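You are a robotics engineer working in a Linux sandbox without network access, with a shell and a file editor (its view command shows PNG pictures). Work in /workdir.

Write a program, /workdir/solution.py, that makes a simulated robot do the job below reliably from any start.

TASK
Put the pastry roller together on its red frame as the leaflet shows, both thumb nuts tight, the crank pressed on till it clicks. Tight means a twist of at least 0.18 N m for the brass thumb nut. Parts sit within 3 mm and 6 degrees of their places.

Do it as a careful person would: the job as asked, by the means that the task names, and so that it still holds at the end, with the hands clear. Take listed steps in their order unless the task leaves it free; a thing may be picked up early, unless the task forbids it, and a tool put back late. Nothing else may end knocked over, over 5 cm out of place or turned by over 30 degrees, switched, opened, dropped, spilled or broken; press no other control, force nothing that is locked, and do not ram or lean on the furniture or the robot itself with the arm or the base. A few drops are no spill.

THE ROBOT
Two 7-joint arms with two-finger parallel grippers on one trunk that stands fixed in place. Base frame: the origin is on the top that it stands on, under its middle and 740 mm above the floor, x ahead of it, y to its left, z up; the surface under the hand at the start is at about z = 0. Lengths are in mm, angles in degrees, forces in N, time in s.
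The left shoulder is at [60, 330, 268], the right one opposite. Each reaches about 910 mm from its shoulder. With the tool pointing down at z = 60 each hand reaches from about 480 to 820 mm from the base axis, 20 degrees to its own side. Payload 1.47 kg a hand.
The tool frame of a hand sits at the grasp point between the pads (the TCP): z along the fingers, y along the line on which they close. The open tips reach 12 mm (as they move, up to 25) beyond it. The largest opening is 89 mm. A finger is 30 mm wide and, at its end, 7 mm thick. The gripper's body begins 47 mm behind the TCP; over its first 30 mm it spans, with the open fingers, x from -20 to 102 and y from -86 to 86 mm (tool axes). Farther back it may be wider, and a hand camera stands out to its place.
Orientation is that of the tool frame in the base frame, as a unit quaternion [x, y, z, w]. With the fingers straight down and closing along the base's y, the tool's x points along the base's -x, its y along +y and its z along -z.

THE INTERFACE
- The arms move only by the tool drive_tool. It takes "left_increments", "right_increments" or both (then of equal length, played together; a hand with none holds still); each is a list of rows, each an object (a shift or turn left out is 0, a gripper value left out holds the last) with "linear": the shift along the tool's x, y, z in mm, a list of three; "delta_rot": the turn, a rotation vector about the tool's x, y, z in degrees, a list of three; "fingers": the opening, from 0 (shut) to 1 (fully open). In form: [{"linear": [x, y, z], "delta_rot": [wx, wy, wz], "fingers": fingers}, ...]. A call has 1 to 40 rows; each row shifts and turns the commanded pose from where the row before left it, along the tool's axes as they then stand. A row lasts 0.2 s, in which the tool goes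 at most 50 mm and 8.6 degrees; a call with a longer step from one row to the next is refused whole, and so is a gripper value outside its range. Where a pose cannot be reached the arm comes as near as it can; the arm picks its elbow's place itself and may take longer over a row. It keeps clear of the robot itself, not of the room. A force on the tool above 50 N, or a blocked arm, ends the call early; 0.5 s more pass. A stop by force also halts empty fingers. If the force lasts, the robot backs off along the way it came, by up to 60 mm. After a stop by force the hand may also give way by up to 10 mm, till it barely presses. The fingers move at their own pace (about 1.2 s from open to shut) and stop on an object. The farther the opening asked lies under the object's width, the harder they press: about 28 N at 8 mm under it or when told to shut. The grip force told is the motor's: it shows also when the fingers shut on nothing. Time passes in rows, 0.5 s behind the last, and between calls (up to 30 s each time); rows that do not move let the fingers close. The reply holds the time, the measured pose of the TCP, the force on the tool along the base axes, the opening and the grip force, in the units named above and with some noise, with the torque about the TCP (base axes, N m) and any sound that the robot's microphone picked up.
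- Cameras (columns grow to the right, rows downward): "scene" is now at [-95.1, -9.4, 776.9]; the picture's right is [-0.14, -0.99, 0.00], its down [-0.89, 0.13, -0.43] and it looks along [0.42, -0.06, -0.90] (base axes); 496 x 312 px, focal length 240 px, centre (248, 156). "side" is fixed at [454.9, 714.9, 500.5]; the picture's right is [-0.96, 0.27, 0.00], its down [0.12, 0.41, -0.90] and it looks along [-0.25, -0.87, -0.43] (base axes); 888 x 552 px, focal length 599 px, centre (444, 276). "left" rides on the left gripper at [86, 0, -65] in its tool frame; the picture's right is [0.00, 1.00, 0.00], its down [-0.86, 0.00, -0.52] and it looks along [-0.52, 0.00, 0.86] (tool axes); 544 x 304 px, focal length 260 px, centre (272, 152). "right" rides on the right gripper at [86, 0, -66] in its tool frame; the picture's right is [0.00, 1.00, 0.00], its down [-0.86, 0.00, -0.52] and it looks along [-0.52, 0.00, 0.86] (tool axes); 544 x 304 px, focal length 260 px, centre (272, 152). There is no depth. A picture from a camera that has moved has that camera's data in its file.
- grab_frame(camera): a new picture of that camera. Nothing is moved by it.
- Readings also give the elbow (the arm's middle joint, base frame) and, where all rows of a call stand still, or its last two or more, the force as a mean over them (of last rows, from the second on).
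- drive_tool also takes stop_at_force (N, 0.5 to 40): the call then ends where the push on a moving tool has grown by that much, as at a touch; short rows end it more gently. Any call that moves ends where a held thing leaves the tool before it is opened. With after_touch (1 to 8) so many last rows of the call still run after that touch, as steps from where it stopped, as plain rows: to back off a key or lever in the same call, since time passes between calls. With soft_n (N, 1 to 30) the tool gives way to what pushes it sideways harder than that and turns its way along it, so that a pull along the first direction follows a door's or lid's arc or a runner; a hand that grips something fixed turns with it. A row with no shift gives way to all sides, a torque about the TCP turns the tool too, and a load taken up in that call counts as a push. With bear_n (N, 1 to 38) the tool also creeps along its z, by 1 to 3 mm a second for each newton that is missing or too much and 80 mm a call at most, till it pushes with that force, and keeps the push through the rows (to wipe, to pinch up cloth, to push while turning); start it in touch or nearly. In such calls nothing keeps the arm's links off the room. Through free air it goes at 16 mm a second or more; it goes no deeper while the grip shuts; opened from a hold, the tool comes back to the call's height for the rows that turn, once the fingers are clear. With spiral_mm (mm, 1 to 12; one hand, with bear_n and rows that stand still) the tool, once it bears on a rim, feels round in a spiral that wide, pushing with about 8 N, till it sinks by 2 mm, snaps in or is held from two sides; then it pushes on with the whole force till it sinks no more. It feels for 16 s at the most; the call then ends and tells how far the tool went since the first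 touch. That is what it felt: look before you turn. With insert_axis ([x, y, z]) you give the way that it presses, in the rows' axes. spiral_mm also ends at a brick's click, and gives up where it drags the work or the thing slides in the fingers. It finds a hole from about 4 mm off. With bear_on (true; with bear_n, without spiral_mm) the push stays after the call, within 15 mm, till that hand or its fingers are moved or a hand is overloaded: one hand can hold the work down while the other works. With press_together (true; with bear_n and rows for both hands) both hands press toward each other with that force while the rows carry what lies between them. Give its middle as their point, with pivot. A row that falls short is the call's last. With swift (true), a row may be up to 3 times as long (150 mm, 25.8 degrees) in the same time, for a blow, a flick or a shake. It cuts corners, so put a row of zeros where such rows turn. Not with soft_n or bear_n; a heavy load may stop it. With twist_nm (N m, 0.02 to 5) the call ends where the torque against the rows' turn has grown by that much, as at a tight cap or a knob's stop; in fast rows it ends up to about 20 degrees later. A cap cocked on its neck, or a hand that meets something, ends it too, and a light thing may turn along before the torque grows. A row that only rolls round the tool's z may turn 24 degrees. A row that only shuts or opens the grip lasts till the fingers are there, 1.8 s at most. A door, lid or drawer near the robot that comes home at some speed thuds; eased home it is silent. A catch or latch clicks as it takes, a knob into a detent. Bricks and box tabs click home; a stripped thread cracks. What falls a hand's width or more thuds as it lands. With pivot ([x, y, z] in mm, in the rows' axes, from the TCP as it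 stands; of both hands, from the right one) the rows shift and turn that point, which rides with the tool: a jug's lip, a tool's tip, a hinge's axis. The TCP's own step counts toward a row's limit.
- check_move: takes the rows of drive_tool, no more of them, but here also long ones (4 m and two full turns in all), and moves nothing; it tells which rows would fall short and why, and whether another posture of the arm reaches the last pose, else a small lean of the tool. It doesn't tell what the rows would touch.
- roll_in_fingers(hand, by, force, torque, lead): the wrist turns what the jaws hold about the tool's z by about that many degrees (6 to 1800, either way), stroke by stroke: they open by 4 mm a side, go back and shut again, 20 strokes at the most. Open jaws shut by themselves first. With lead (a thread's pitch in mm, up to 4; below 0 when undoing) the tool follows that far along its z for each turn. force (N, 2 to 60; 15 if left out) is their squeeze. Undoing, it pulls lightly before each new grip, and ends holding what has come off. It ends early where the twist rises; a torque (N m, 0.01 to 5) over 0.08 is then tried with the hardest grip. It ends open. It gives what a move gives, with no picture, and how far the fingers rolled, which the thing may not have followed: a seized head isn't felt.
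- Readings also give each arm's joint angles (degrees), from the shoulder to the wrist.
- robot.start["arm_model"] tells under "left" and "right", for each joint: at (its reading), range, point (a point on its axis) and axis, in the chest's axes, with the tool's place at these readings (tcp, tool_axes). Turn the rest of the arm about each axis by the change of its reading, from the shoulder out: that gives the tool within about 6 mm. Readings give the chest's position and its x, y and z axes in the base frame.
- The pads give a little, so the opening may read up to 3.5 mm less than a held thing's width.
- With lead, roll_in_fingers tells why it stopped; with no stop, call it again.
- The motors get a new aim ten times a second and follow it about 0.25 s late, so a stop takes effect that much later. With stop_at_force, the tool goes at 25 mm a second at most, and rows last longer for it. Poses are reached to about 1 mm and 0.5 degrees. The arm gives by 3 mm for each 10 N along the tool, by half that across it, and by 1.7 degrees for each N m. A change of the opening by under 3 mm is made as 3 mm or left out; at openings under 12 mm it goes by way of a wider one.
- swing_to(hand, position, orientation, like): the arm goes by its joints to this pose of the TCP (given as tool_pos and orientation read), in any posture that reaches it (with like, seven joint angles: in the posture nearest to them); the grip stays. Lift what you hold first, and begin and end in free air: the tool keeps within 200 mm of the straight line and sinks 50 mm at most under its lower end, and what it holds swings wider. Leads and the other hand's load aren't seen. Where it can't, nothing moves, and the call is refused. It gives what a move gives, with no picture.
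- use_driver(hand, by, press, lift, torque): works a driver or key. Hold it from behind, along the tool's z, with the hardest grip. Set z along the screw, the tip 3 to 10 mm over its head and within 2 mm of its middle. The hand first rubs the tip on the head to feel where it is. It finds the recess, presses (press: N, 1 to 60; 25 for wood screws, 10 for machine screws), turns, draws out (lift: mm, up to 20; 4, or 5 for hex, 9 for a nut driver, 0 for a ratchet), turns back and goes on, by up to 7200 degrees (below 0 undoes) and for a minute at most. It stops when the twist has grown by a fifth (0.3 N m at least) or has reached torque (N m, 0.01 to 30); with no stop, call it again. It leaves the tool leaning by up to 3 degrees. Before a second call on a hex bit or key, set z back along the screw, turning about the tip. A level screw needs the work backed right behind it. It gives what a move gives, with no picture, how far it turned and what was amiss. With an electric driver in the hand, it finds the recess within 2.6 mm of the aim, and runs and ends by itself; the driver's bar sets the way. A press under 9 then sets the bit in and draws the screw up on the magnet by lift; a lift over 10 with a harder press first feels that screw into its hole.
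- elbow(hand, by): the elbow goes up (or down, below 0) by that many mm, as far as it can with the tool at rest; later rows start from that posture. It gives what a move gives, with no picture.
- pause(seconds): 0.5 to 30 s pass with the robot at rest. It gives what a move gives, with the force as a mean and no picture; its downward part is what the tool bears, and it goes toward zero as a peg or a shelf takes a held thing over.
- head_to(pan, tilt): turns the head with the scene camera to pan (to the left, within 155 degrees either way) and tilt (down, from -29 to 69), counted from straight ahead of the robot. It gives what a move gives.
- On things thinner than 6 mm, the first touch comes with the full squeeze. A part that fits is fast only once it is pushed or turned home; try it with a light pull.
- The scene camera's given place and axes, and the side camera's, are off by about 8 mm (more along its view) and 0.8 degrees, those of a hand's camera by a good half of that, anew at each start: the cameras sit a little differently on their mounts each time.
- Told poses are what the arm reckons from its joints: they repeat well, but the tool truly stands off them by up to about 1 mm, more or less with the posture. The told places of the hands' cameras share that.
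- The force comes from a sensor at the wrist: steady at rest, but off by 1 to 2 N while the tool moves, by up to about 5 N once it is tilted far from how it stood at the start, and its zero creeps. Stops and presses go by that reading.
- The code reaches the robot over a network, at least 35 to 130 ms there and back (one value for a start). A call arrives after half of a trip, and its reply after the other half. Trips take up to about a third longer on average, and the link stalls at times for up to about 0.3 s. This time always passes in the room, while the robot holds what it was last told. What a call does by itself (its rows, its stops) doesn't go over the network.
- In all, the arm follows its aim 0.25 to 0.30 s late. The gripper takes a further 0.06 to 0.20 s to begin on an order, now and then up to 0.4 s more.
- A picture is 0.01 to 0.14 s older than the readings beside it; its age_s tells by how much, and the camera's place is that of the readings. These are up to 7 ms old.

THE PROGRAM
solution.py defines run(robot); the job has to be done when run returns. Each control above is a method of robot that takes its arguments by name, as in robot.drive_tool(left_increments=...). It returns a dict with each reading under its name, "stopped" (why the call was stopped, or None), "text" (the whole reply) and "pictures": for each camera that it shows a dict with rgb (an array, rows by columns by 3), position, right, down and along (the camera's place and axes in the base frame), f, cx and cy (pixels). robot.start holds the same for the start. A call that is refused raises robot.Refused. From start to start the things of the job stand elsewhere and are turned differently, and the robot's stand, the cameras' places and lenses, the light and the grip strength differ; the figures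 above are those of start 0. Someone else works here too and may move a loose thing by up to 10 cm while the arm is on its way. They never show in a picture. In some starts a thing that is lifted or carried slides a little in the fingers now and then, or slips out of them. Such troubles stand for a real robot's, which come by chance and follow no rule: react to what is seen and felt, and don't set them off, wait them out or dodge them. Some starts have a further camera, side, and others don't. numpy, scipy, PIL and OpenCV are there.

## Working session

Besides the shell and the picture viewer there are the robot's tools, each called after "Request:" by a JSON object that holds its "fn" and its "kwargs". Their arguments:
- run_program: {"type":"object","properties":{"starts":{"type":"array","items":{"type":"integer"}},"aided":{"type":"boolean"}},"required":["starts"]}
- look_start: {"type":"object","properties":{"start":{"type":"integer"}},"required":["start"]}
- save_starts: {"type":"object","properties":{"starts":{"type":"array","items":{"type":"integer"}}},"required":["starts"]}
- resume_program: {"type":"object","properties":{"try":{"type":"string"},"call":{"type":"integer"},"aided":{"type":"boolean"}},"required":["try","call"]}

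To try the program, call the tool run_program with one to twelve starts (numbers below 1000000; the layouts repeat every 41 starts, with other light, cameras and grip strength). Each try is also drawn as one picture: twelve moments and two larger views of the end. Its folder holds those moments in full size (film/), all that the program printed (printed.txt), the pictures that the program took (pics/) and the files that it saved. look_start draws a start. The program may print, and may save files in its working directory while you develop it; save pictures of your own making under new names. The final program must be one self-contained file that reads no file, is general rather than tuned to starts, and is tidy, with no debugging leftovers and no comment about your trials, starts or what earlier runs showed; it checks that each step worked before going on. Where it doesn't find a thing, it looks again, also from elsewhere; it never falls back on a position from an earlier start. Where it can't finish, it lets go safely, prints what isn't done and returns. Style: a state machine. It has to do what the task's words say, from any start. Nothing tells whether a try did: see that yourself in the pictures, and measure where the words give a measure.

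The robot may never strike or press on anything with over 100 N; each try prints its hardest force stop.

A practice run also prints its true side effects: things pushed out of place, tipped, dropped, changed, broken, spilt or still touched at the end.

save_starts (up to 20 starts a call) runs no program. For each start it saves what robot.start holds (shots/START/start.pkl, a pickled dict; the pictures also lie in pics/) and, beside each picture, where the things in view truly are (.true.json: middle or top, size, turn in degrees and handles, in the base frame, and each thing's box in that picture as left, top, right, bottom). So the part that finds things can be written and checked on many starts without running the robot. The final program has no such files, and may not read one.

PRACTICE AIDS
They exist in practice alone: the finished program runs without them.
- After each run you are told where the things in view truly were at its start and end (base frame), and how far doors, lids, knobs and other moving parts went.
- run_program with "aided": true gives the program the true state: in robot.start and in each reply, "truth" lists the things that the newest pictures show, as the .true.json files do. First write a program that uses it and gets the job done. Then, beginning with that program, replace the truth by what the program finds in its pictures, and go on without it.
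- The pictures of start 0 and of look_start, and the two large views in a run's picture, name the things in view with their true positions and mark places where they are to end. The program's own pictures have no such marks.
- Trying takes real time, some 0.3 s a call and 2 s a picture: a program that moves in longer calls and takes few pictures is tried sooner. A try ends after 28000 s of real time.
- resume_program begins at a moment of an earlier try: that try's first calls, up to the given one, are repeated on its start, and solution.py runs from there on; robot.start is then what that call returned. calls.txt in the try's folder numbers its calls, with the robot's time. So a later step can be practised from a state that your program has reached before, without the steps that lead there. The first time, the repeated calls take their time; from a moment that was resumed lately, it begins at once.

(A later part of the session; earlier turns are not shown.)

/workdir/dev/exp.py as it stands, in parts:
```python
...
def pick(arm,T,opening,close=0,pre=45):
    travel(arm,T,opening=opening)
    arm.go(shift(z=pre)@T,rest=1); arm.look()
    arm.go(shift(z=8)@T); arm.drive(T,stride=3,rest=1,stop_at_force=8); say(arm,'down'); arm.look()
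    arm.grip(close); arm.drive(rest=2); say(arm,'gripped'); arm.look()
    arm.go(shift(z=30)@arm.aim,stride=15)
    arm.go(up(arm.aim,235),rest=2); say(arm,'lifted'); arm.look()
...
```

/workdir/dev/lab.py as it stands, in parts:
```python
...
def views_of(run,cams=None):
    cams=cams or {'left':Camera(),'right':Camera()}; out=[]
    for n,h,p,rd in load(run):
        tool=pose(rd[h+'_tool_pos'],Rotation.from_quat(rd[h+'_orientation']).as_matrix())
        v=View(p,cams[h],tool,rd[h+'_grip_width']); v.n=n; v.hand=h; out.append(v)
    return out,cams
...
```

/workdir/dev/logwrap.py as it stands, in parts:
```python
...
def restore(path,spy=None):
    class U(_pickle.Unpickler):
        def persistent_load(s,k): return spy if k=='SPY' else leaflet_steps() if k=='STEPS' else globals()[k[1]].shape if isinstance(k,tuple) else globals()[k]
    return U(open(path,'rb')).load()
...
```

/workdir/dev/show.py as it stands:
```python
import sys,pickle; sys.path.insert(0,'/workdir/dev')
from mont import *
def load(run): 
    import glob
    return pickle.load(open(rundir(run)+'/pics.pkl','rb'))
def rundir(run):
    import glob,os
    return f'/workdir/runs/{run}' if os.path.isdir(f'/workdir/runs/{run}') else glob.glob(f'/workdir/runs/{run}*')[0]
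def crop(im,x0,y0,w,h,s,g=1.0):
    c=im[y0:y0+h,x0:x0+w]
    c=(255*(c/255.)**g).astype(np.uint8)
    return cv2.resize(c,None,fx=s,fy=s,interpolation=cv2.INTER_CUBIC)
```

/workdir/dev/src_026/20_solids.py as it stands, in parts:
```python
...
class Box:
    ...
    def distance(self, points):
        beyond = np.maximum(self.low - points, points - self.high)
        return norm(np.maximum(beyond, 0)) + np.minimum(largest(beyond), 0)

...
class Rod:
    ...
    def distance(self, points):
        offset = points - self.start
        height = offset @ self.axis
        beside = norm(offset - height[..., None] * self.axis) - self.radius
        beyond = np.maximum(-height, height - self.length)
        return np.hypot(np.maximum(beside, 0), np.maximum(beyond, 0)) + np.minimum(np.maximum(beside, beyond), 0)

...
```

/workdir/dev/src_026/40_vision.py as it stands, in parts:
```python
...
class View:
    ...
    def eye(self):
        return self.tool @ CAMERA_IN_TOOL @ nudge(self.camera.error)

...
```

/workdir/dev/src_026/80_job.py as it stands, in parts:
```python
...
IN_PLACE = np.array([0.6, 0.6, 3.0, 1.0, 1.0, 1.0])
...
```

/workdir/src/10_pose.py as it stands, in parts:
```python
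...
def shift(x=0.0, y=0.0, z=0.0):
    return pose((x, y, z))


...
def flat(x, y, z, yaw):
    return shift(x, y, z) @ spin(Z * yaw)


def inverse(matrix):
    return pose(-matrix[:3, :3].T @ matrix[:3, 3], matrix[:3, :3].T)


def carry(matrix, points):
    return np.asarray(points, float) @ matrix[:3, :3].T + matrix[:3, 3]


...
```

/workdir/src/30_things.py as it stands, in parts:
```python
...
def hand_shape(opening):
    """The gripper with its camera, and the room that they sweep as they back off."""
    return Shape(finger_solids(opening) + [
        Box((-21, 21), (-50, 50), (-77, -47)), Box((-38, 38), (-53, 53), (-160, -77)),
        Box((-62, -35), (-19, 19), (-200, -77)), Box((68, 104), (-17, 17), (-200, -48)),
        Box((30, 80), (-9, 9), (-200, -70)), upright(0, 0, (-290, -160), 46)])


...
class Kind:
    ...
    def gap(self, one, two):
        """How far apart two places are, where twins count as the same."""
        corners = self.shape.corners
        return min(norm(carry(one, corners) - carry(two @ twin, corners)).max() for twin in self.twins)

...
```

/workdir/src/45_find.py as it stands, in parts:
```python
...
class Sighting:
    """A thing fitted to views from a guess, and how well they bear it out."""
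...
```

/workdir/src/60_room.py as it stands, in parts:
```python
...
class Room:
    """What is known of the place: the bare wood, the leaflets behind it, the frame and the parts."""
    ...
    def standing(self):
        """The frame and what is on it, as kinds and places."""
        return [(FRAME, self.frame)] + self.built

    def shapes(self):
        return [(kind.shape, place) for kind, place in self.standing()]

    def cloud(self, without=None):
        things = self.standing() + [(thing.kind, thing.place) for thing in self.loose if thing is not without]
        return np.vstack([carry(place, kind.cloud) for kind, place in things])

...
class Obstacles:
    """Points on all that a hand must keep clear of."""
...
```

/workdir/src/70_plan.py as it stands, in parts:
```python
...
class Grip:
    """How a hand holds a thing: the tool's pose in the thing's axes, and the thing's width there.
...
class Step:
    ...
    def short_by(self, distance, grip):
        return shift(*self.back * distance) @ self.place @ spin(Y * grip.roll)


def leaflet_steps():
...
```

```bash
cd /workdir && cat dev/build.py dev/logwrap.py dev/ed.py dev/tr.py; ls dev runs | head -120; nproc
```

```text
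import glob,sys,re
def source(upto='99',dev=True):
    s=''.join(open(f).read() for f in sorted(glob.glob('/workdir/src/*.py')) if f.split('/')[-1][:2]<=upto)
    return s if dev else ''.join(l for l in s.splitlines(True) if not l.rstrip().endswith('#dev'))
if __name__=='__main__':
    # build.py final | dev [resume-checkpoint] [extra files]
    if sys.argv[1]=='final': s=source(dev=False)
    else:
        s=source()+'\n'+open('/workdir/dev/logwrap.py').read()
        for f in sys.argv[2:]: s+='\n'+(f'RESUME={f!r}\n' if f.endswith('.pkl') else open(f).read())
    open('/workdir/solution.py','w').write(s.rstrip()+'\n')
    compile(s,'solution.py','exec')
import sys as _sys, pickle as _pickle, time as _time, traceback as _tb, os as _os
_shots=[]; _calls=[]; _t0=_time.time(); RESUME=None; SPY=None; _base=0
class _Spy:
    def __init__(s,robot): s._r=robot; s.start=robot.start; s.Refused=robot.Refused; s.n=0; s.last=dict(robot.start)
    def __getattr__(s,name):
        f=getattr(s._r,name)
        def g(**kw):
            t=_time.time(); rep=f(**kw); s.n+=1
            rd={k:v for k,v in rep.items() if k!='pictures'}
            if 'left_tool_pos' in rep: s.last=rd
            _calls.append((s.n,name,kw,rd,_time.time()-t))
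            if name=='grab_frame': _shots.append((s.n,kw['camera'],rep['pictures'][kw['camera']],{**{k:v for k,v in s.last.items() if k!='pictures'},'truth':rep.get('truth')}))
            if name=='check_move':
                if 'every row' not in rep['text']: print(f'  [{s.n}] check:',rep['text'][:200].replace('\n',' '))
            elif name!='grab_frame':
                for l in rep['text'].split('\n'):
                    if not l.startswith(('clock','left_','right_','chest','head','left joints allow','right joints allow','stops so far','truth')): print(f'  [{s.n}] TEXT',l[:260])
            return rep
        return g
def log(*a):
    print(f'  [{SPY.n}]',*[round(float(x),2) if isinstance(x,(float,np.floating)) else x for x in a])
def _fixed():
    g=globals(); return {k:v for k,v in g.items() if isinstance(v,(Kind,Shape)) or (isinstance(v,type) and v.__module__==Job.__module__)}
def checkpoint(job,state):
    print(f'[{SPY.n}] t={SPY.last["clock"]:.0f} == {state.__name__} ({job.step.label})')
    ids={id(v):k for k,v in _fixed().items()}; ids[id(SPY)]='SPY'; ids[id(job.steps)]='STEPS'
    for k in _fixed().values():
        if isinstance(k,Kind): ids.setdefault(id(k.shape),('shape',[n for n,v in _fixed().items() if v is k][0]))
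    class P(_pickle.Pickler):
        def persistent_id(s,o): return ids.get(id(o))
    _os.makedirs('cp',exist_ok=True)
    if not job.views or state.__name__!='calibrate': P(open(f'cp/{SPY.n:04d}_{state.__name__}.pkl','wb')).dump(job)
def restore(path,spy=None):
    class U(_pickle.Unpickler):
        def persistent_load(s,k): return spy if k=='SPY' else leaflet_steps() if k=='STEPS' else globals()[k[1]].shape if isinstance(k,tuple) else globals()[k]
    return U(open(path,'rb')).load()
def main(robot):
    if RESUME:
        old=restore(RESUME,robot); n,name=_os.path.basename(RESUME)[:-4].split('_',1); robot.n=int(n)
        job=old
        for k,v in FRESH().items(): job.__dict__.setdefault(k,v)
        EXPERIMENT(job,name)
    else:
        job=Job(robot); job.run(job.survey)
def FRESH(): return {}
def EXPERIMENT(job,name): job.run(getattr(job,name))
def run(robot):
    global SPY
    out=_sys.stdout; _sys.stdout=open('out.txt','w',buffering=1); SPY=_Spy(robot)
    np.set_printoptions(precision=2,suppress=True,linewidth=200)
    try: main(SPY)
    except Exception: _tb.print_exc(file=_sys.stdout)
    finally:
        print('clock',SPY.last['clock'],'real',round(_time.time()-_t0),'cpu',round(_time.process_time()))
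        _sys.stdout.close(); _sys.stdout=out
        _pickle.dump(_shots,open('pics.pkl','wb')); _pickle.dump(_calls,open('log.pkl','wb'))
        print(''.join(open('out.txt').readlines()[-3:])[-300:])
def edit(p,pairs):
    p='/workdir/src/'+p; s=open(p).read()
    for a,b in pairs:
        if isinstance(a,tuple):
            i=s.index(a[0]); j=s.index(a[1],i) if a[1] else len(s); s=s[:i]+b+s[j:]
        else:
            assert s.count(a)==1,(a,s.count(a)); s=s.replace(a,b)
    open(p,'w').write(s)
import sys,glob,re
# troubles and slides of a batch
for d in sorted(glob.glob(f'/workdir/runs/{sys.argv[1]}_*'),key=lambda s:int(s.split('start')[1])):
    L=open(d+'/out.txt').read().splitlines(); last=0; out=[]; nd=[l for l in L if l.startswith('Not done')]
    for l in L:
        m=re.match(r'\s*\[(\d+)\]',l)
        if m: last=m.group(1)
        if l.startswith('Not done'): continue
        if not m and not l.startswith('clock'): out.append(f'[{last}] '+l[:130])
        elif 'TEXT' in l and re.search('leant|heard|limit|blocked|touch(ed|es)',l) and 'heard: snap' not in l: out.append(l.strip()[:130])
    print(d.split('/')[-1],L[-1][:30],'NOT DONE from '+nd[0][10:] if nd else 'done','relays',sum('== set_down' in l for l in L),'feels',sum(' feel ' in l for l in L),'finds',sum('== find' in l for l in L))
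    for o in out[:int(sys.argv[2]) if len(sys.argv)>2 else 14]: print('    ',o)
dev:
base.py
bench.py
bshow.py
build.py
e1.py
e2.py
e3.py
e_survey.py
ed.py
exp.py
g1.py
g2.py
g3.py
geo.py
kin0.py
kin1.py
lab.py
logwrap.py
mont.py
par.pkl
par2.pkl
plotlay.py
show.py
src_026
t_cal.py
t_find.py
t_fing.py
t_grips.py
t_map.py
t_plan.py
t_room.py
tr.py
truth.py
v.py
x.py

runs:
002_start1
004_start0
005_start0
006_start0
007_start0
008_start0
009_start1
009_start3
009_start4
010_start0
011_start0
012_start0
013_start0
014_start0
015_start0
016_start10
016_start13
016_start18
016_start2
016_start22
016_start27
016_start3
016_start30
016_start5
016_start7
017_start0
017_start1
017_start2
018_start2
019_start0
019_start1
019_start2
019_start3
020_start0
020_start2
020_start4
020_start5
021_start0
022_start0
023_start0
024_start0
025_start0
026_start1
026_start2
026_start3
026_start4
026_start5
026_start6
026_start7
026_start8
2
```

```bash
cd /workdir && cat dev/lab.py dev/t_room.py dev/t_plan.py dev/t_grips.py dev/bench.py dev/v.py
```

```text
import sys,time; sys.path.insert(0,'/workdir/dev')
from show import *
import build
exec(compile(build.source('89')+open('/workdir/dev/logwrap.py').read(),'SRC','exec'))
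np.set_printoptions(precision=2,suppress=True,linewidth=170)
def views_of(run,cams=None):
    cams=cams or {'left':Camera(),'right':Camera()}; out=[]
    for n,h,p,rd in load(run):
        tool=pose(rd[h+'_tool_pos'],Rotation.from_quat(rd[h+'_orientation']).as_matrix())
        v=View(p,cams[h],tool,rd[h+'_grip_width']); v.n=n; v.hand=h; out.append(v)
    return out,cams
def classmap(v):
    im=np.zeros(v.size+(3,),np.uint8)+np.uint8((255,0,255))
    for k,c in dict(wood=(150,110,70),red=(255,0,0),blue=(0,0,255),dark=(0,0,0),pale=(230,230,230),gold=(255,255,0)).items(): im[v.colours[k]]=c
    f=v.fingers(1)&~v.fingers(-1); im[f]=(0,255,0)
    return im
def overlay(fit,size=420,pad=14):
    ims=[]
    for e in fit.edges:
        if len(e.pixels)<5: continue
        lo=np.maximum(e.pixels.min(0)-pad,0).astype(int); hi=(e.pixels.max(0)+pad).astype(int); sc=size/max(hi-lo)
        im=cv2.resize(e.view.rgb[lo[1]:hi[1],lo[0]:hi[0]],None,fx=sc,fy=sc,interpolation=cv2.INTER_CUBIC)
        for p,o,d,c in zip(e.pixels,e.outline,e.offsets,e.contrast):
            good=abs(d)<0.9 and c>0.3
            cv2.circle(im,tuple(np.round(((p-lo+.5)*sc-.5)*16).astype(int)),18,((0,255,0) if o else (0,255,255)) if good else (255,0,255),-1,cv2.LINE_AA,4)
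        ims.append(im)
    return ims
exec(open('/workdir/dev/lab.py').read())
import glob
def mapof(room,T=()):
    im=np.zeros(room.bare.shape+(3,),np.uint8)+60; im[room.bare]=(170,130,80)
    im[cell_of(room.strange)]=(255,255,0); im[cell_of(room.cloud())]=(255,0,0)
    b=room.backdrop; im[cell_of(b[b[:,2]<130])]=(0,0,255)
    im=cv2.resize(im,None,fx=2,fy=2,interpolation=cv2.INTER_NEAREST)
    for t in T:
        if 'leaflet' in t['name'] or 'sheet' in t['name']:
            c=np.array(t.get('centre',t.get('top'))); print(t['name'],c,t['size'],t['yaw'])
            i,j=cell_of(c); cv2.circle(im,(2*int(j),2*int(i)),4,(0,255,0),-1)
    return im[::-1,::-1].copy()
if __name__=='__main__':
    ims=[];lab=[]
    for d in sorted(glob.glob(f'/workdir/runs/{sys.argv[1]}_*')):
        f=sorted(glob.glob(d+'/cp/*choose.pkl'))
        if not f: continue
        job=restore(f[0]); T={t['name']:t for s in load(d.split('/')[-1])[:14] for t in s[3].get('truth') or []}
        print(d,job.room.frame[:2,3]); ims.append(mapof(job.room,T.values())); lab.append(d[-7:])
    save('/workdir/pics/a.png',mont(ims,3,lab,1.0))
exec(open('/workdir/dev/lab.py').read())
NAMES={'bearing block':BLOCK,'roller spacer':SPACER,'wooden drive roller':DRIVE_ROLLER,'white top roller':TOP_ROLLER,'roller bridge':BRIDGE,'brass thumb nut':NUT,'feed chute':CHUTE,'roller crank':CRANK}
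def true_place(t):
    k=NAMES[t['name']]; yaw=t['yaw']+{BLOCK:90,SPACER:90,DRIVE_ROLLER:0,TOP_ROLLER:0,BRIDGE:90,NUT:0,CHUTE:90,CRANK:0}[k]
    P=flat(0,0,0,yaw)@k.rests[0]; P[:2,3]+=(np.array(t['centre'])-carry(P,k.shape.middle))[:2]
    return k,P
class FakeRobot:
    def __init__(s,n): s.start=dict(start(n)); s.start.setdefault('stopped',None); s.start.setdefault('text','')
def fake(s):
    r=FakeRobot(s); arms=[Arm(r,'left'),Arm(r,'right')]
    room=Room(); T=things(s)
    lf=[t for t in T if t['name']=='pastry roller leaflet']
    if lf: fx,fy=lf[0]['centre'][0]-279,lf[0]['centre'][1]; fx=290 if fx<315 else 340
    else: fx,fy={3:(340,-360),5:(290,-130),29:(340,-290)}[s]
    w=[t for t in T if t['name']=='wooden drive roller'][0]
    ly=fy; fy=w['centre'][1]+147
    room.frame=flat(fx,fy,0,0)
    room.loose=[Thing(*true_place(t)) for t in T if t['name'] in NAMES]
    x,y=CELLS[...,0],CELLS[...,1]
    room.bare=(y>fy-390)&(x<fx+375)&~((abs(y-ly)<215)&(x>fx+180))&~((y>fy+420)&(x>fx+170))&(STANDS.distance(CELLS)>3)
    room.outline()
    return room,arms,w['centre'][1]-fy
if __name__=='__main__':
  for s in eval(sys.argv[1]):
    room,arms,dy=fake(s); t0=time.time(); line=''
    for step in leaflet_steps():
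        ths=[t for t in room.loose if t.kind is step.kind]
        if not ths: line+=' ?'; continue
        p=next(ranked_picks(room,arms[::-1],step,ths),None)
        if p is None: line+=f' {step.kind.name[:2]}XXXX{ths[0].spot[:2].round()}'; p=Pick(arms[0],ths[0],0,0,0,0)
        elif p.direct: line+=f' {step.kind.name[:2]}{p.arm.hand[0].upper()}{p.cost:.0f}'*int(p.cost>6 or p.arm.hand=='left')
        else:
            room.loose.remove(p.thing)
            so=next(stopovers(room,sorted(arms,key=lambda a:a is not p.arm),step,inverse(p.grip.tool),p.grip.width),None)
            ok=so is not None and any(q.cost<DETOUR for q in direct_picks(room,arms,step,Thing(step.kind,so)))
            room.loose.append(p.thing)
            line+=f' {step.kind.name[:2]}~{p.arm.hand[0].upper()}{p.cost-DETOUR:.0f}/{np.degrees(np.arccos(-p.tool[2,2])):.0f}w{p.grip.width:.0f}'+('' if ok else 'NOSTOP' if so is None else 'UNHANDY')
        room.loose.remove(p.thing); room.built.append((step.kind,room.frame@step.place))
    print(s,room.frame[:2,3],'%.0f %.0fs'%(dy,time.time()-t0),line,flush=True)
exec(open('/workdir/dev/lab.py').read())
for kind in (NUT,CHUTE,CRANK):
    for r in range(len(kind.rests)):
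        t=time.time(); gs=slanting_grips(kind,tuple(np.round(kind.rests[r][2,:3],2))); rows={}
        for g in gs:
            T=kind.rests[r]@g.tool
            rows.setdefault((round(g.width),round(np.degrees(np.arccos(min(1,-T[2,2]))))),set()).add(round(float(g.flaw)))
        print(kind.name,r,len(gs),round(time.time()-t,1),'s',' '.join(f'w{k[0]}/{k[1]}:{sorted(v)[0]}' for k,v in sorted(rows.items())))
steps=leaflet_steps(); room=Room(); room.frame=np.eye(4); room.built=[(s.kind,s.place) for s in steps[:-1]]
pts=room.cloud(); s=steps[-1]
for g in s.grips+[Grip(flat(26,-15,8,0),6,0,r) for r in (30,140,160)]:
    T=s.short_by(0,g)@g.tool; print(g.roll,T[:3,2],T[:3,0],Obstacles.gap(hand_shape(14),T,pts).round(1),carry(T,hand_shape(14).hull)[:,2].min().round())
# per-view detection bench: bench.py KINDS(comma of first letters) [every] [runs glob]
exec(open('/workdir/dev/lab.py').read())
import glob,os,multiprocessing
NAMES={'bearing block':BLOCK,'roller spacer':SPACER,'wooden drive roller':DRIVE_ROLLER,'white top roller':TOP_ROLLER,'roller bridge':BRIDGE,'brass thumb nut':NUT,'feed chute':CHUTE,'roller crank':CRANK}
def cases(run):
    cps=sorted(glob.glob(f'/workdir/runs/{run}/cp/*.pkl')); cps=[c for c in cps if 'survey' not in c and 'calibrate' not in c]
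    if not cps: return
    job=restore(cps[-1]); cams={h:a.camera for h,a in job.arms.items()}
    if not all(c.calibrated for c in cams.values()): return
    V,_=views_of(run,cams); P=load(run); seen=set()
    for v,p in zip(V,P):
        T=p[3].get('truth') or []
        n=sum(t['name'] in NAMES and t['centre'][2]>50 and abs(t['centre'][0]-job.room.frame[0,3])<70 and abs(t['centre'][1]-job.room.frame[1,3])<130 for t in T)
        v.truth=T; v.room=job.room
        v.others=[(FRAME.shape,job.room.frame)]+[(k.shape,pl) for k,pl in job.room.built if any(norm(np.array(t['centre'])-carry(pl,k.shape.middle))<12 for t in T)]
        v.run=run
        if v.tool[2,3]>125 and not (v.opening>2 and p[3][v.hand+'_grip_force']>5): yield v
def one(run):
    out=[]
    for i,v in enumerate(cases(run)):
        if i%EVERY: continue
        for name,k in NAMES.items():
            if name.split()[0][:3] not in KINDS and name.split()[-1][:3] not in KINDS: continue
            tr=[t for t in v.truth if t['name']==name]
            t0=time.time(); S=search(k,[v],range(len(k.rests) if ALL else 1),wanted=v.room.kit_test(),others=v.others); dt=time.time()-t0
            for t in tr:
                c=np.array(t['centre']); 
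                if c[2]>30: continue
                r=np.ptp(k.shape.hull,axis=0).max()/2; ring=c+r*np.array([[1,0,0],[-1,0,0],[0,1,0],[0,-1,0],[0,0,0]]); px=v.project(ring)
                if not v.within(px,3).all() or v.fingers(2)[tuple(px.round().astype(int).T[::-1])].any() or norm(c-v.eye[:3,3])>480: continue
                if any(o.hides(carry(inverse(at),ring),carry(inverse(at),v.eye[:3,3])).sum()>1 for o,at in v.others): continue
                g=min(S,key=lambda x:norm(x.spot-c)) if S else None
                out.append((k.name,run,v.n,'T',g.proof if g and norm(g.spot-c)<7 else 0,c,dt))
            for x in S:
                if all(norm(x.spot-np.array(t['centre']))>=7 for t in tr) and x.proof>0.3: out.append((k.name,run,v.n,"F",x.proof,x.spot,dt))
    return out
if __name__=='__main__':
    KINDS=sys.argv[1].split(','); EVERY=int(sys.argv[2]); ALL=len(sys.argv)>4
    runs=[d.split('/')[-1] for g in sys.argv[3].split(',') for d in sorted(glob.glob(f'/workdir/runs/{g}*'))]
    with multiprocessing.Pool(2) as pool: R=sum(pool.map(one,runs,1),[])
    pickle.dump(R,open('/workdir/pics/bench.pkl','wb'))
    for k in dict.fromkeys(r[0] for r in R):
        m=np.array([r[4] for r in R if r[0]==k and r[3]=='T']); f=sorted([r for r in R if r[0]==k and r[3]=='F'],key=lambda r:-r[4])
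        print(k,len(m),'hit %.2f'%(m>0.33).mean(),'pct',np.percentile(m,[5,15,30,50,80]),'false',len(f),' '.join(f'{r[1][1:3]}s{r[1].split("start")[1]}:{r[2]}={r[4]:.2f}' for r in f[:7]),'t %.2f'%np.mean([r[6] for r in R if r[0]==k]))
import sys; sys.path.insert(0,'/workdir/dev')
from show import *
run=sys.argv[1]; P=load(run)
sel=range(len(P)) if len(sys.argv)<3 or sys.argv[2]=='all' else [k for k in range(len(P)) if P[k][0] in eval(sys.argv[2])]
cols=int(sys.argv[3]) if len(sys.argv)>3 else 3
sc=float(sys.argv[4]) if len(sys.argv)>4 else 1.0
save('/workdir/pics/a.png',mont([P[k][2]['rgb'] for k in sel],cols,[f'{P[k][0]} {P[k][1]}' for k in sel],sc))
```

```bash
cd /workdir && cat > /tmp/s.py <<'E'
exec(open('/workdir/dev/lab.py').read())
steps=leaflet_steps(); room=Room(); room.frame=np.eye(4); room.built=[(s.kind,s.place) for s in steps[:-1]]
pts=np.vstack([carry(p,k.shape.cloud(2.0)) for k,p in room.standing()]); s=steps[-1]
for depth in (8,4,2):
  for op in (6,13):
    row=''
    for r in list(range(30,100,5))+list(range(135,175,5)):
        g=Grip(flat(26.5,-15,depth,0),6,0,r); T=s.short_by(0,g)@g.tool
        row+=f' {r}:{Obstacles.gap(hand_shape(op),T,pts):.1f}'
    print(depth,op,row)
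for r in (55,60,65,70):
    g=Grip(flat(26.5,-15,4,0),6,0,r); T=s.short_by(0,g)@g.tool
    loc=carry(inverse(T),pts); d=np.array([so.distance(loc) for so in hand_shape(13).solids]); i,j=np.unravel_index(d.argmin(),d.shape); print(r,i,pts[j],loc[j])
E
python3 /tmp/s.py
```

```text
8 6  30:-10.9 35:-10.9 40:-10.9 45:-10.9 50:-10.9 55:-9.1 60:-5.8 65:-1.9 70:-0.4 75:-4.7 80:-8.2 85:-10.9 90:-14.9 95:-14.4 135:-14.5 140:-11.2 145:-7.3 150:-3.9 155:-3.5 160:-0.1 165:2.2 170:6.4
8 13  30:-13.1 35:-13.1 40:-13.1 45:-13.1 50:-13.0 55:-9.2 60:-5.8 65:-2.1 70:-1.7 75:-4.7 80:-8.2 85:-10.9 90:-14.9 95:-14.4 135:-14.5 140:-11.4 145:-7.4 150:-3.9 155:-3.6 160:-1.9 165:2.0 170:3.8
4 6  30:-10.9 35:-10.9 40:-10.9 45:-10.9 50:-10.9 55:-7.3 60:-3.1 65:0.9 70:0.1 75:-3.7 80:-6.1 85:-10.5 90:-14.2 95:-12.4 135:-13.0 140:-8.6 145:-4.8 150:-3.5 155:-1.1 160:1.4 165:5.9 170:8.3
4 13  30:-13.1 35:-13.1 40:-13.1 45:-13.1 50:-11.4 55:-7.4 60:-3.3 65:0.8 70:-0.8 75:-3.7 80:-6.1 85:-10.5 90:-14.4 95:-12.5 135:-13.0 140:-8.7 145:-4.8 150:-3.6 155:-2.3 160:1.2 165:3.8 170:5.4
2 6  30:-10.9 35:-10.9 40:-10.9 45:-10.9 50:-9.9 55:-5.9 60:-2.1 65:2.5 70:0.1 75:-3.2 80:-5.7 85:-10.4 90:-12.2 95:-10.5 135:-11.9 140:-7.8 145:-3.8 150:-3.5 155:0.1 160:3.3 165:7.6 170:8.3
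2 13  30:-13.1 35:-13.1 40:-13.1 45:-13.1 50:-9.9 55:-5.9 60:-2.3 65:2.4 70:-0.1 75:-3.3 80:-5.7 85:-10.5 90:-12.4 95:-10.5 135:-12.1 140:-8.0 145:-4.0 150:-3.6 155:-1.1 160:3.1 165:4.3 170:6.2
55 9 [-63.  -56.  110.5] [  7.5   49.   -40.46]
60 9 [-61.  -56.  110.5] [ 10.98  49.   -36.26]
65 9 [-61.  -56.  110.5] [ 15.81  49.   -32.78]
70 8 [-27.75 -71.94 120.  ] [-14.17  33.06 -26.44]
```

```bash
cd /workdir && python3 dev/tr.py 026 8; grep -h " inspect " runs/026*/out.txt | grep -v == | awk '{print $(NF-2)}' | tr -d '[' | sort | awk '{a[NR]=$1} END {for(i=1;i<=NR;i+=6) printf "%s ",a[i]; print NR}'
```

```text
026_start1 clock 1103.2 real 1348 cpu 37 done relays 2 feels 3 finds 3
     [413] TEXT heard: thud
     [413] right thumb nut: the left arm: stopped in row 7 (left hand): the held thing left the tool; the commanded pose is now the measured 
     [415] right thumb nut: it slipped out of the fingers
     [430] right thumb nut: the fingers did not close on it
     [489] chute: the left arm: stopped in row 4 (left hand): the held thing left the tool; the commanded pose is now the measured one
     [491] chute: it slipped out of the fingers
026_start2 clock 1075.9 real 1303 cpu 28 done relays 3 feels 2 finds 0
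     [362] left thumb nut: the fingers met something on the way down
     [369] left thumb nut: the fingers met something on the way down
     [376] left thumb nut: the fingers met something on the way down
     [383] left thumb nut: the fingers met something on the way down
026_start3 clock 257.4 real 337 cpu 6 NOT DONE from lower left block relays 2 feels 2 finds 3
     [30] TEXT the left forearm leant on something, up to 24 N
     [30] TEXT stopped in row 9 (left hand): the arm was blocked; the commanded pose is now the measured one
     [30] lower left block: the left arm: stopped in row 9 (left hand): the arm was blocked; the commanded pose is now the measured one
     [32] TEXT the left forearm leant on something, up to 60 N
     [32] TEXT stopped in row 11 (left hand): the arm was blocked (forearm on something outside); the commanded pose is now the measure
     [32] lower left block: the left arm: stopped in row 11 (left hand): the arm was blocked (forearm on something outside); the commanded p
     [82] lower left block: it does not go on
     [105] lower left block: the right arm: stopped in row 4 (right hand): the held thing left the tool; the commanded pose is now the measur
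026_start4 clock 1014.2 real 1203 cpu 28 done relays 2 feels 2 finds 1
     [100] wooden roller: no hand can get at it
026_start5 clock 464.3 real 565 cpu 20 NOT DONE from upper right block relays 0 feels 1 finds 6
     [90] lower right block: the left arm: stopped in row 4 (left hand): the held thing left the tool; the commanded pose is now the measure
     [92] lower right block: it slipped out of the fingers
     [174] left spacer: the fingers did not close on it
     [274] upper right block: no hand can get at it
     [285] upper right block: no hand can get at it
     [294] upper right block: no hand can get at it
     [303] upper right block: no hand can get at it
     [312] upper right block: no hand can get at it
026_start6 clock 1066.3 real 1349 cpu 23 done relays 1 feels 3 finds 1
     [358] left thumb nut: the fingers did not close on it
026_start7 clock 518.4 real 623 cpu 20 NOT DONE from wooden roller relays 1 feels 1 finds 3
     [195] wooden roller: it is not to be found
     [291] wooden roller: it is not to be found
     [337] wooden roller: it does not go on
     [348] wooden roller: it has been tried too often
026_start8 clock 1077.3 real 1224 cpu 34 done relays 3 feels 2 finds 2
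     [348] left thumb nut: the fingers did not close on it
     [463] TEXT heard: thud
     [463] chute: the right arm: stopped in row 9 (right hand): the held thing left the tool; the commanded pose is now the measured one
     [465] chute: it slipped out of the fingers
0.38 0.69 0.78 0.82 0.85 0.87 0.88 0.9 0.92 0.93 0.93 0.94 0.95 74
```

```bash
cd /workdir && sed -n 1,75p runs/026_start1/out.txt | cut -c1-170
```

```text
[0] t=0 == survey (lower left block)
[12] t=14 == calibrate (lower left block)
  [13] travel right [ 300. -700.  330.] 278
  [15] travel left [317.3    5.34 241.44] 278
  [19] travel left [327.9   -5.26 241.44] 241
  [23] travel left [338.5    5.34 241.44] 241
  [27] travel left [310. 600. 330.] 241
  [30] travel right [317.3    5.34 241.44] 330
  [34] travel right [327.9   15.94 241.44] 241
  [38] travel right [338.5    5.34 241.44] 241
  [41] frame [340.19  -9.77   0.  ] -0.03 0.8 [ 2.16  2.29 -4.42 -0.37  0.24 -0.27] [-2.57  2.61 -4.09  0.02  0.03 -0.15]
  [41] sighting bearing block [171.32 204.01  14.76] -147.1 0.86
  [41] sighting bearing block [ 88.23 213.18  14.8 ] 130.5 0.84
  [41] sighting bearing block [301.4  176.68  14.84] 104.89 0.82
  [41] sighting bearing block [203.94  18.21  14.69] 56.12 0.8
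  [41] sighting wooden roller [ 284.82 -158.35   17.16] 90.28 0.66
  [41] sighting spacer [236.28 303.55   4.54] -168.67 0.82
  [41] sighting spacer [457.96 -80.88   4.26] 89.07 0.71
  [41] sighting white roller [ 379.89 -232.93   17.45] 86.77 0.78
  [41] sighting white roller [433.39  80.32  17.34] 15.21 0.46
  [41] sighting white roller [602.86 391.52  17.37] 89.81 0.2
  [41] sighting white roller [ 744.27 -327.33   17.66] -1.28 0.09
  [41] sighting bridge [439.27  80.51  11.86] 14.52 0.83
  [41] sighting bridge [ 392.59 -241.59   11.97] 86.75 0.21
  [41] sighting thumb nut [510.99 288.47   8.53] 129.03 0.84
  [41] sighting thumb nut [379.11 341.06   8.65] 81.54 0.72
  [41] sighting thumb nut [448.   403.98   8.66] -148.98 0.24
  [41] sighting chute [ 194.55 -273.36    8.56] 2.45 0.83
  [41] sighting chute [459.62  47.26   9.08] 14.63 0.26
  [41] sighting chute [ 391.72 -250.56    9.2 ] 86.97 0.25
  [41] sighting chute [ 369.16 -245.72    9.02] 80.51 0.21
  [41] sighting chute [ 765.02 -313.87    9.01] -0.63 0.06
  [41] sighting crank [ 417.37 -313.71    9.4 ] -13.14 0.69
  [41] sighting crank [ 465.42 -337.17    9.63] 168.08 0.29
[41] t=55 == choose (lower left block)
  [41] try lower left block True right 0.07 [203.94  18.21  15.  ] [-0.  0. -1.] 32
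  [42] travel right [203.94  18.21 148.  ] 241
[43] t=66 == approach (lower left block)
  [44] confirm bearing block [203.4   18.65  14.8 ] [-0.54  0.44 -0.2  -0.   -0.    0.29] [0.8  0.84 0.64 1.   0.85 1.  ]
  [46] confirm bearing block [203.54  18.43  14.61] [ 0.14 -0.22 -0.39 -0.   -0.    0.04] [0.77 0.82 0.61 1.   0.81 1.  ]
  [48] at grasp [-0.16 -0.18 -0.  ] [-0.2  0.1  0.1]
[48] t=72 == grasp (lower left block)
  [51] gripped 13.9 [-0.3 -0.1  0.5] [ 0.    0.36 -0.01 -0.   -0.    0.05] [0.76 0.62 0.4 ]
  [51] aside [0. 0. 0.]
  [54] load 13.9 [-0.43  0.    0.52 -0.   -0.7   0.  ] [0.67 0.68 0.65 0.8 ]
[54] t=77 == offer (lower left block)
  [55] travel right [339.89  59.96 250.11] 180
  [57] load 13.9 [-0.34  0.    0.37 -0.   -0.93  0.  ] [0.67 0.68 0.6  0.94]
  [59] load 13.9 [-0.45  0.    0.53 -0.   -0.79  0.  ] [0.66 0.67 0.63 0.93]
  [59] target [-0.5   0.6   0.29 -0.   -0.    0.32] [0.7  0.78]
  [60] aim [ 0.31 -0.16 -0.19] [-0.22  0.05  0.22]
  [61] aim [ 0.01 -0.06  0.01] [-0.22  0.05  0.22]
[61] t=85 == lower (lower left block)
  [62] sink 85.1 [ 0.21 -0.26] [-0.5  0.1  0.1] [-0.02 -0.06  0.  ] True
  [63] sink 28.0 [-0.19 -0.16] [-0.2 -0.1  0.1] [-0.01 -0.04  0.  ] True
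  [64] sink 21.5 [-0.19  0.24] [-0.4  0.1  0.1] [-0.02 -0.06  0.01] True
[66] t=96 == inspect (lower left block)
  [69] inspect [-0.32  0.39 -1.73 -0.08  0.28  0.22] [0.82 0.72 0.91]
[69] t=98 == choose (lower right block)
  [69] try lower right block True right 1.61 [301.4  176.68  15.  ] [ 0.  0. -1.] 32
  [70] travel right [301.4  176.68 148.  ] 225
  [73] TEXT right hand out of reach, approached as far as the arm can: row 1
[73] t=104 == approach (lower right block)
  [74] confirm bearing block [301.63 176.66  14.87] [ 0.24 -0.02 -0.13 -0.   -0.   -0.18] [0.79 0.86 0.53 1.   0.84 1.  ]
  [76] confirm bearing block [301.65 176.63  14.51] [ 0.02 -0.03 -0.49 -0.   -0.    0.21] [0.74 0.8  0.5  1.   0.79 1.  ]
  [78] at grasp [-0.02  0.35  0.1 ] [0.  0.3 0.3]
[78] t=110 == grasp (lower right block)
  [81] gripped 13.9 [-0.1  0.1  0.7] [-0.44  0.41 -0.03 -0.    0.    0.37] [0.55 0.41 0.4 ]
  [81] aside [0. 0. 0.]
  [84] load 13.9 [-0.05  0.    0.03 -0.   -1.24  0.  ] [0.58 0.61 0.46 0.67]
  [84]   slid 0.58 [-0.05  0.    0.03] [0.01 1.24 0.  ]
[84] t=115 == offer (lower right block)
  [85] travel right [339.75 -80.1  250.03] 225
  [88] load 13.9 [ 0.21  0.   -0.1  -0.   -1.33  0.  ] [0.57 0.57 0.58 0.93]
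  [88]   slid 0.57 [ 0.21  0.   -0.1 ] [0.01 1.33 0.  ]
```

```bash
cd /workdir && cat > /tmp/s.py <<'E'
exec(open('/workdir/dev/lab.py').read())
import glob,re,multiprocessing
def one(d):
    run=d.split('/')[-1]; out=[]
    cps=sorted(glob.glob(d+'/cp/*.pkl')); job=restore(cps[-1]); cams={h:a.camera for h,a in job.arms.items()}
    if not all(c.calibrated for c in cams.values()): return out
    V,_=views_of(run,cams); P=load(run)
    for i,c in enumerate(cps[:-1]):
        n,name=c.split('/')[-1][:-4].split('_',1); n=int(n); n2=int(cps[i+1].split('/')[-1][:4])
        vs=[v for v in V if n<v.n<=n2]
        if name=='approach' and len(vs)==2:
            j=restore(c); t=j.pick.thing; oth=j.room.shapes()
            a=Sighting(t.kind,t.place,vs[:1],others=oth,reaches=(6,4,2.5,1.5)); b=Sighting(t.kind,a.place,vs,others=oth,reaches=(6,4,2.5,1.5)); e=Sighting(t.kind,b.place,vs[1:],others=oth,reaches=(2.5,1.5))
            out.append(('A',t.kind.name,run[-1],n,a.merit,e.merit,e.likeness))
        if name=='inspect' and vs:
            j=restore(c); k=len(j.room.built); steps=leaflet_steps(); oth=j.room.shapes()
            s=Sighting(steps[k].kind,j.room.frame@steps[k].place,vs[:1],IN_PLACE,oth)
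            out.append(('I',steps[k].label,run[-1],n,s.fit.support,s.likeness,s.filled))
            if k<12:
                oth=oth+[(steps[k].kind.shape,j.room.frame@steps[k].place)]
                ss=[Sighting(steps[k+1].kind,j.room.frame@shift(*steps[k+1].back*dd)@steps[k+1].place,vs[:1],IN_PLACE,oth) for dd in np.arange(0,steps[k+1].entry+1,5)]
                s=max(ss,key=lambda s:s.likeness)
                out.append(('N',steps[k+1].label,run[-1],n,s.fit.support,s.likeness,s.filled))
    return out
with multiprocessing.Pool(2) as p: R=sum(p.map(one,sorted(glob.glob('/workdir/runs/026*'))),[])
for key in dict.fromkeys(r[:2] for r in sorted(R,key=lambda r:r[0])):
    rr=[r for r in R if r[:2]==key]; a=np.array([r[4:] for r in rr])
    f=(lambda x:np.sort(x)[::-1][:3]) if key[0]=='N' else (lambda x:np.sort(x)[:4])
    print(*key,len(rr),*[f(a[:,i]) for i in range(3)])
E
sed -i 's/^        if name==.approach/        if name=="approach/; s/name=="approach. and/name=="approach" and/' /tmp/s.py; OMP_NUM_THREADS=1 python3 /tmp/s.py
```

```text
A bearing block 31 [0.79 0.8  0.84 0.84] [0.71 0.77 0.77 0.77] [0.71 0.77 0.77 0.77]
A wooden roller 8 [0.62 0.64 0.76 0.77] [0.48 0.62 0.63 0.74] [0.48 0.62 0.63 0.74]
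A spacer 14 [0.83 0.92 0.93 0.94] [0.87 0.89 0.9  0.9 ] [0.87 0.89 0.9  0.9 ]
A white roller 5 [0.71 0.77 0.81 0.82] [0.67 0.71 0.8  0.82] [0.67 0.71 0.8  0.82]
A bridge 6 [0.75 0.82 0.82 0.85] [0.65 0.67 0.76 0.77] [0.67 0.76 0.77 0.78]
A thumb nut 20 [0.71 0.8  0.84 0.85] [0.   0.   0.75 0.75] [0.   0.02 0.75 0.75]
A chute 7 [0.72 0.73 0.75 0.76] [0.83 0.91 0.93 0.93] [0.83 0.91 0.93 0.93]
A crank 5 [0.75 0.77 0.78 0.82] [0.71 0.72 0.72 0.74] [0.71 0.72 0.72 0.74]
I lower left block 7 [0.8  0.82 0.87 0.88] [0.74 0.77 0.8  0.83] [0.36 0.37 0.38 0.41]
I lower right block 7 [0.75 0.88 0.9  0.91] [0.67 0.81 0.86 0.86] [0.28 0.36 0.4  0.44]
I wooden roller 6 [0.69 0.81 0.85 0.86] [0.66 0.79 0.79 0.82] [0.66 0.67 0.68 0.69]
I left spacer 6 [0.74 0.93 0.94 0.94] [0.73 0.87 0.88 0.88] [0.39 0.41 0.42 0.43]
I right spacer 6 [0.64 0.85 0.86 0.92] [0.57 0.75 0.77 0.78] [0.23 0.24 0.3  0.3 ]
I upper left block 6 [0.79 0.88 0.88 0.91] [0.76 0.83 0.83 0.87] [0.74 0.75 0.76 0.78]
I upper right block 5 [0.81 0.82 0.87 0.89] [0.79 0.8  0.83 0.86] [0.65 0.65 0.74 0.74]
I white roller 5 [0.77 0.86 0.93 0.94] [0.73 0.81 0.91 0.91] [0.97 0.97 0.97 0.97]
I bridge 5 [0.78 0.8  0.82 0.86] [0.76 0.78 0.82 0.86] [0.91 0.92 0.93 0.93]
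I left thumb nut 5 [0.82 0.88 0.9  0.91] [0.82 0.82 0.88 0.89] [0.89 0.89 0.89 0.89]
I right thumb nut 5 [0.81 0.82 0.83 0.85] [0.74 0.79 0.8  0.87] [0.88 0.88 0.91 0.92]
I chute 5 [0.81 0.82 0.93 0.94] [0.83 0.84 0.92 0.93] [0.98 0.99 1.   1.  ]
I crank 5 [0.88 0.9  0.92 0.93] [0.8  0.85 0.87 0.89] [0.5 0.5 0.5 0.5]
N lower right block 7 [0.3  0.28 0.27] [0.22 0.21 0.2 ] [0.11 0.02 0.02]
N wooden roller 7 [0.43 0.42 0.4 ] [0.28 0.27 0.26] [0.01 0.01 0.01]
N left spacer 6 [0.44 0.38 0.36] [0.34 0.27 0.27] [0.03 0.   0.  ]
N right spacer 6 [0.5  0.47 0.45] [0.34 0.33 0.32] [0. 0. 0.]
N upper left block 6 [0.36 0.27 0.27] [0.2  0.19 0.18] [0.05 0.02 0.02]
N upper right block 6 [0.3  0.3  0.29] [0.21 0.2  0.19] [0.04 0.03 0.03]
N white roller 5 [0.42 0.39 0.37] [0.28 0.24 0.23] [0.02 0.01 0.  ]
N bridge 5 [0.46 0.45 0.42] [0.42 0.41 0.38] [0.65 0.56 0.54]
N left thumb nut 5 [0.24 0.21 0.21] [0.24 0.21 0.2 ] [0. 0. 0.]
N right thumb nut 5 [0.32 0.29 0.11] [0.2  0.16 0.13] [0.5 0.5 0. ]
N chute 5 [0.4  0.38 0.12] [0.26 0.25 0.09] [0.03 0.02 0.01]
N crank 5 [0. 0. 0.] [0. 0. 0.] [0.5 0.5 0.5]
```

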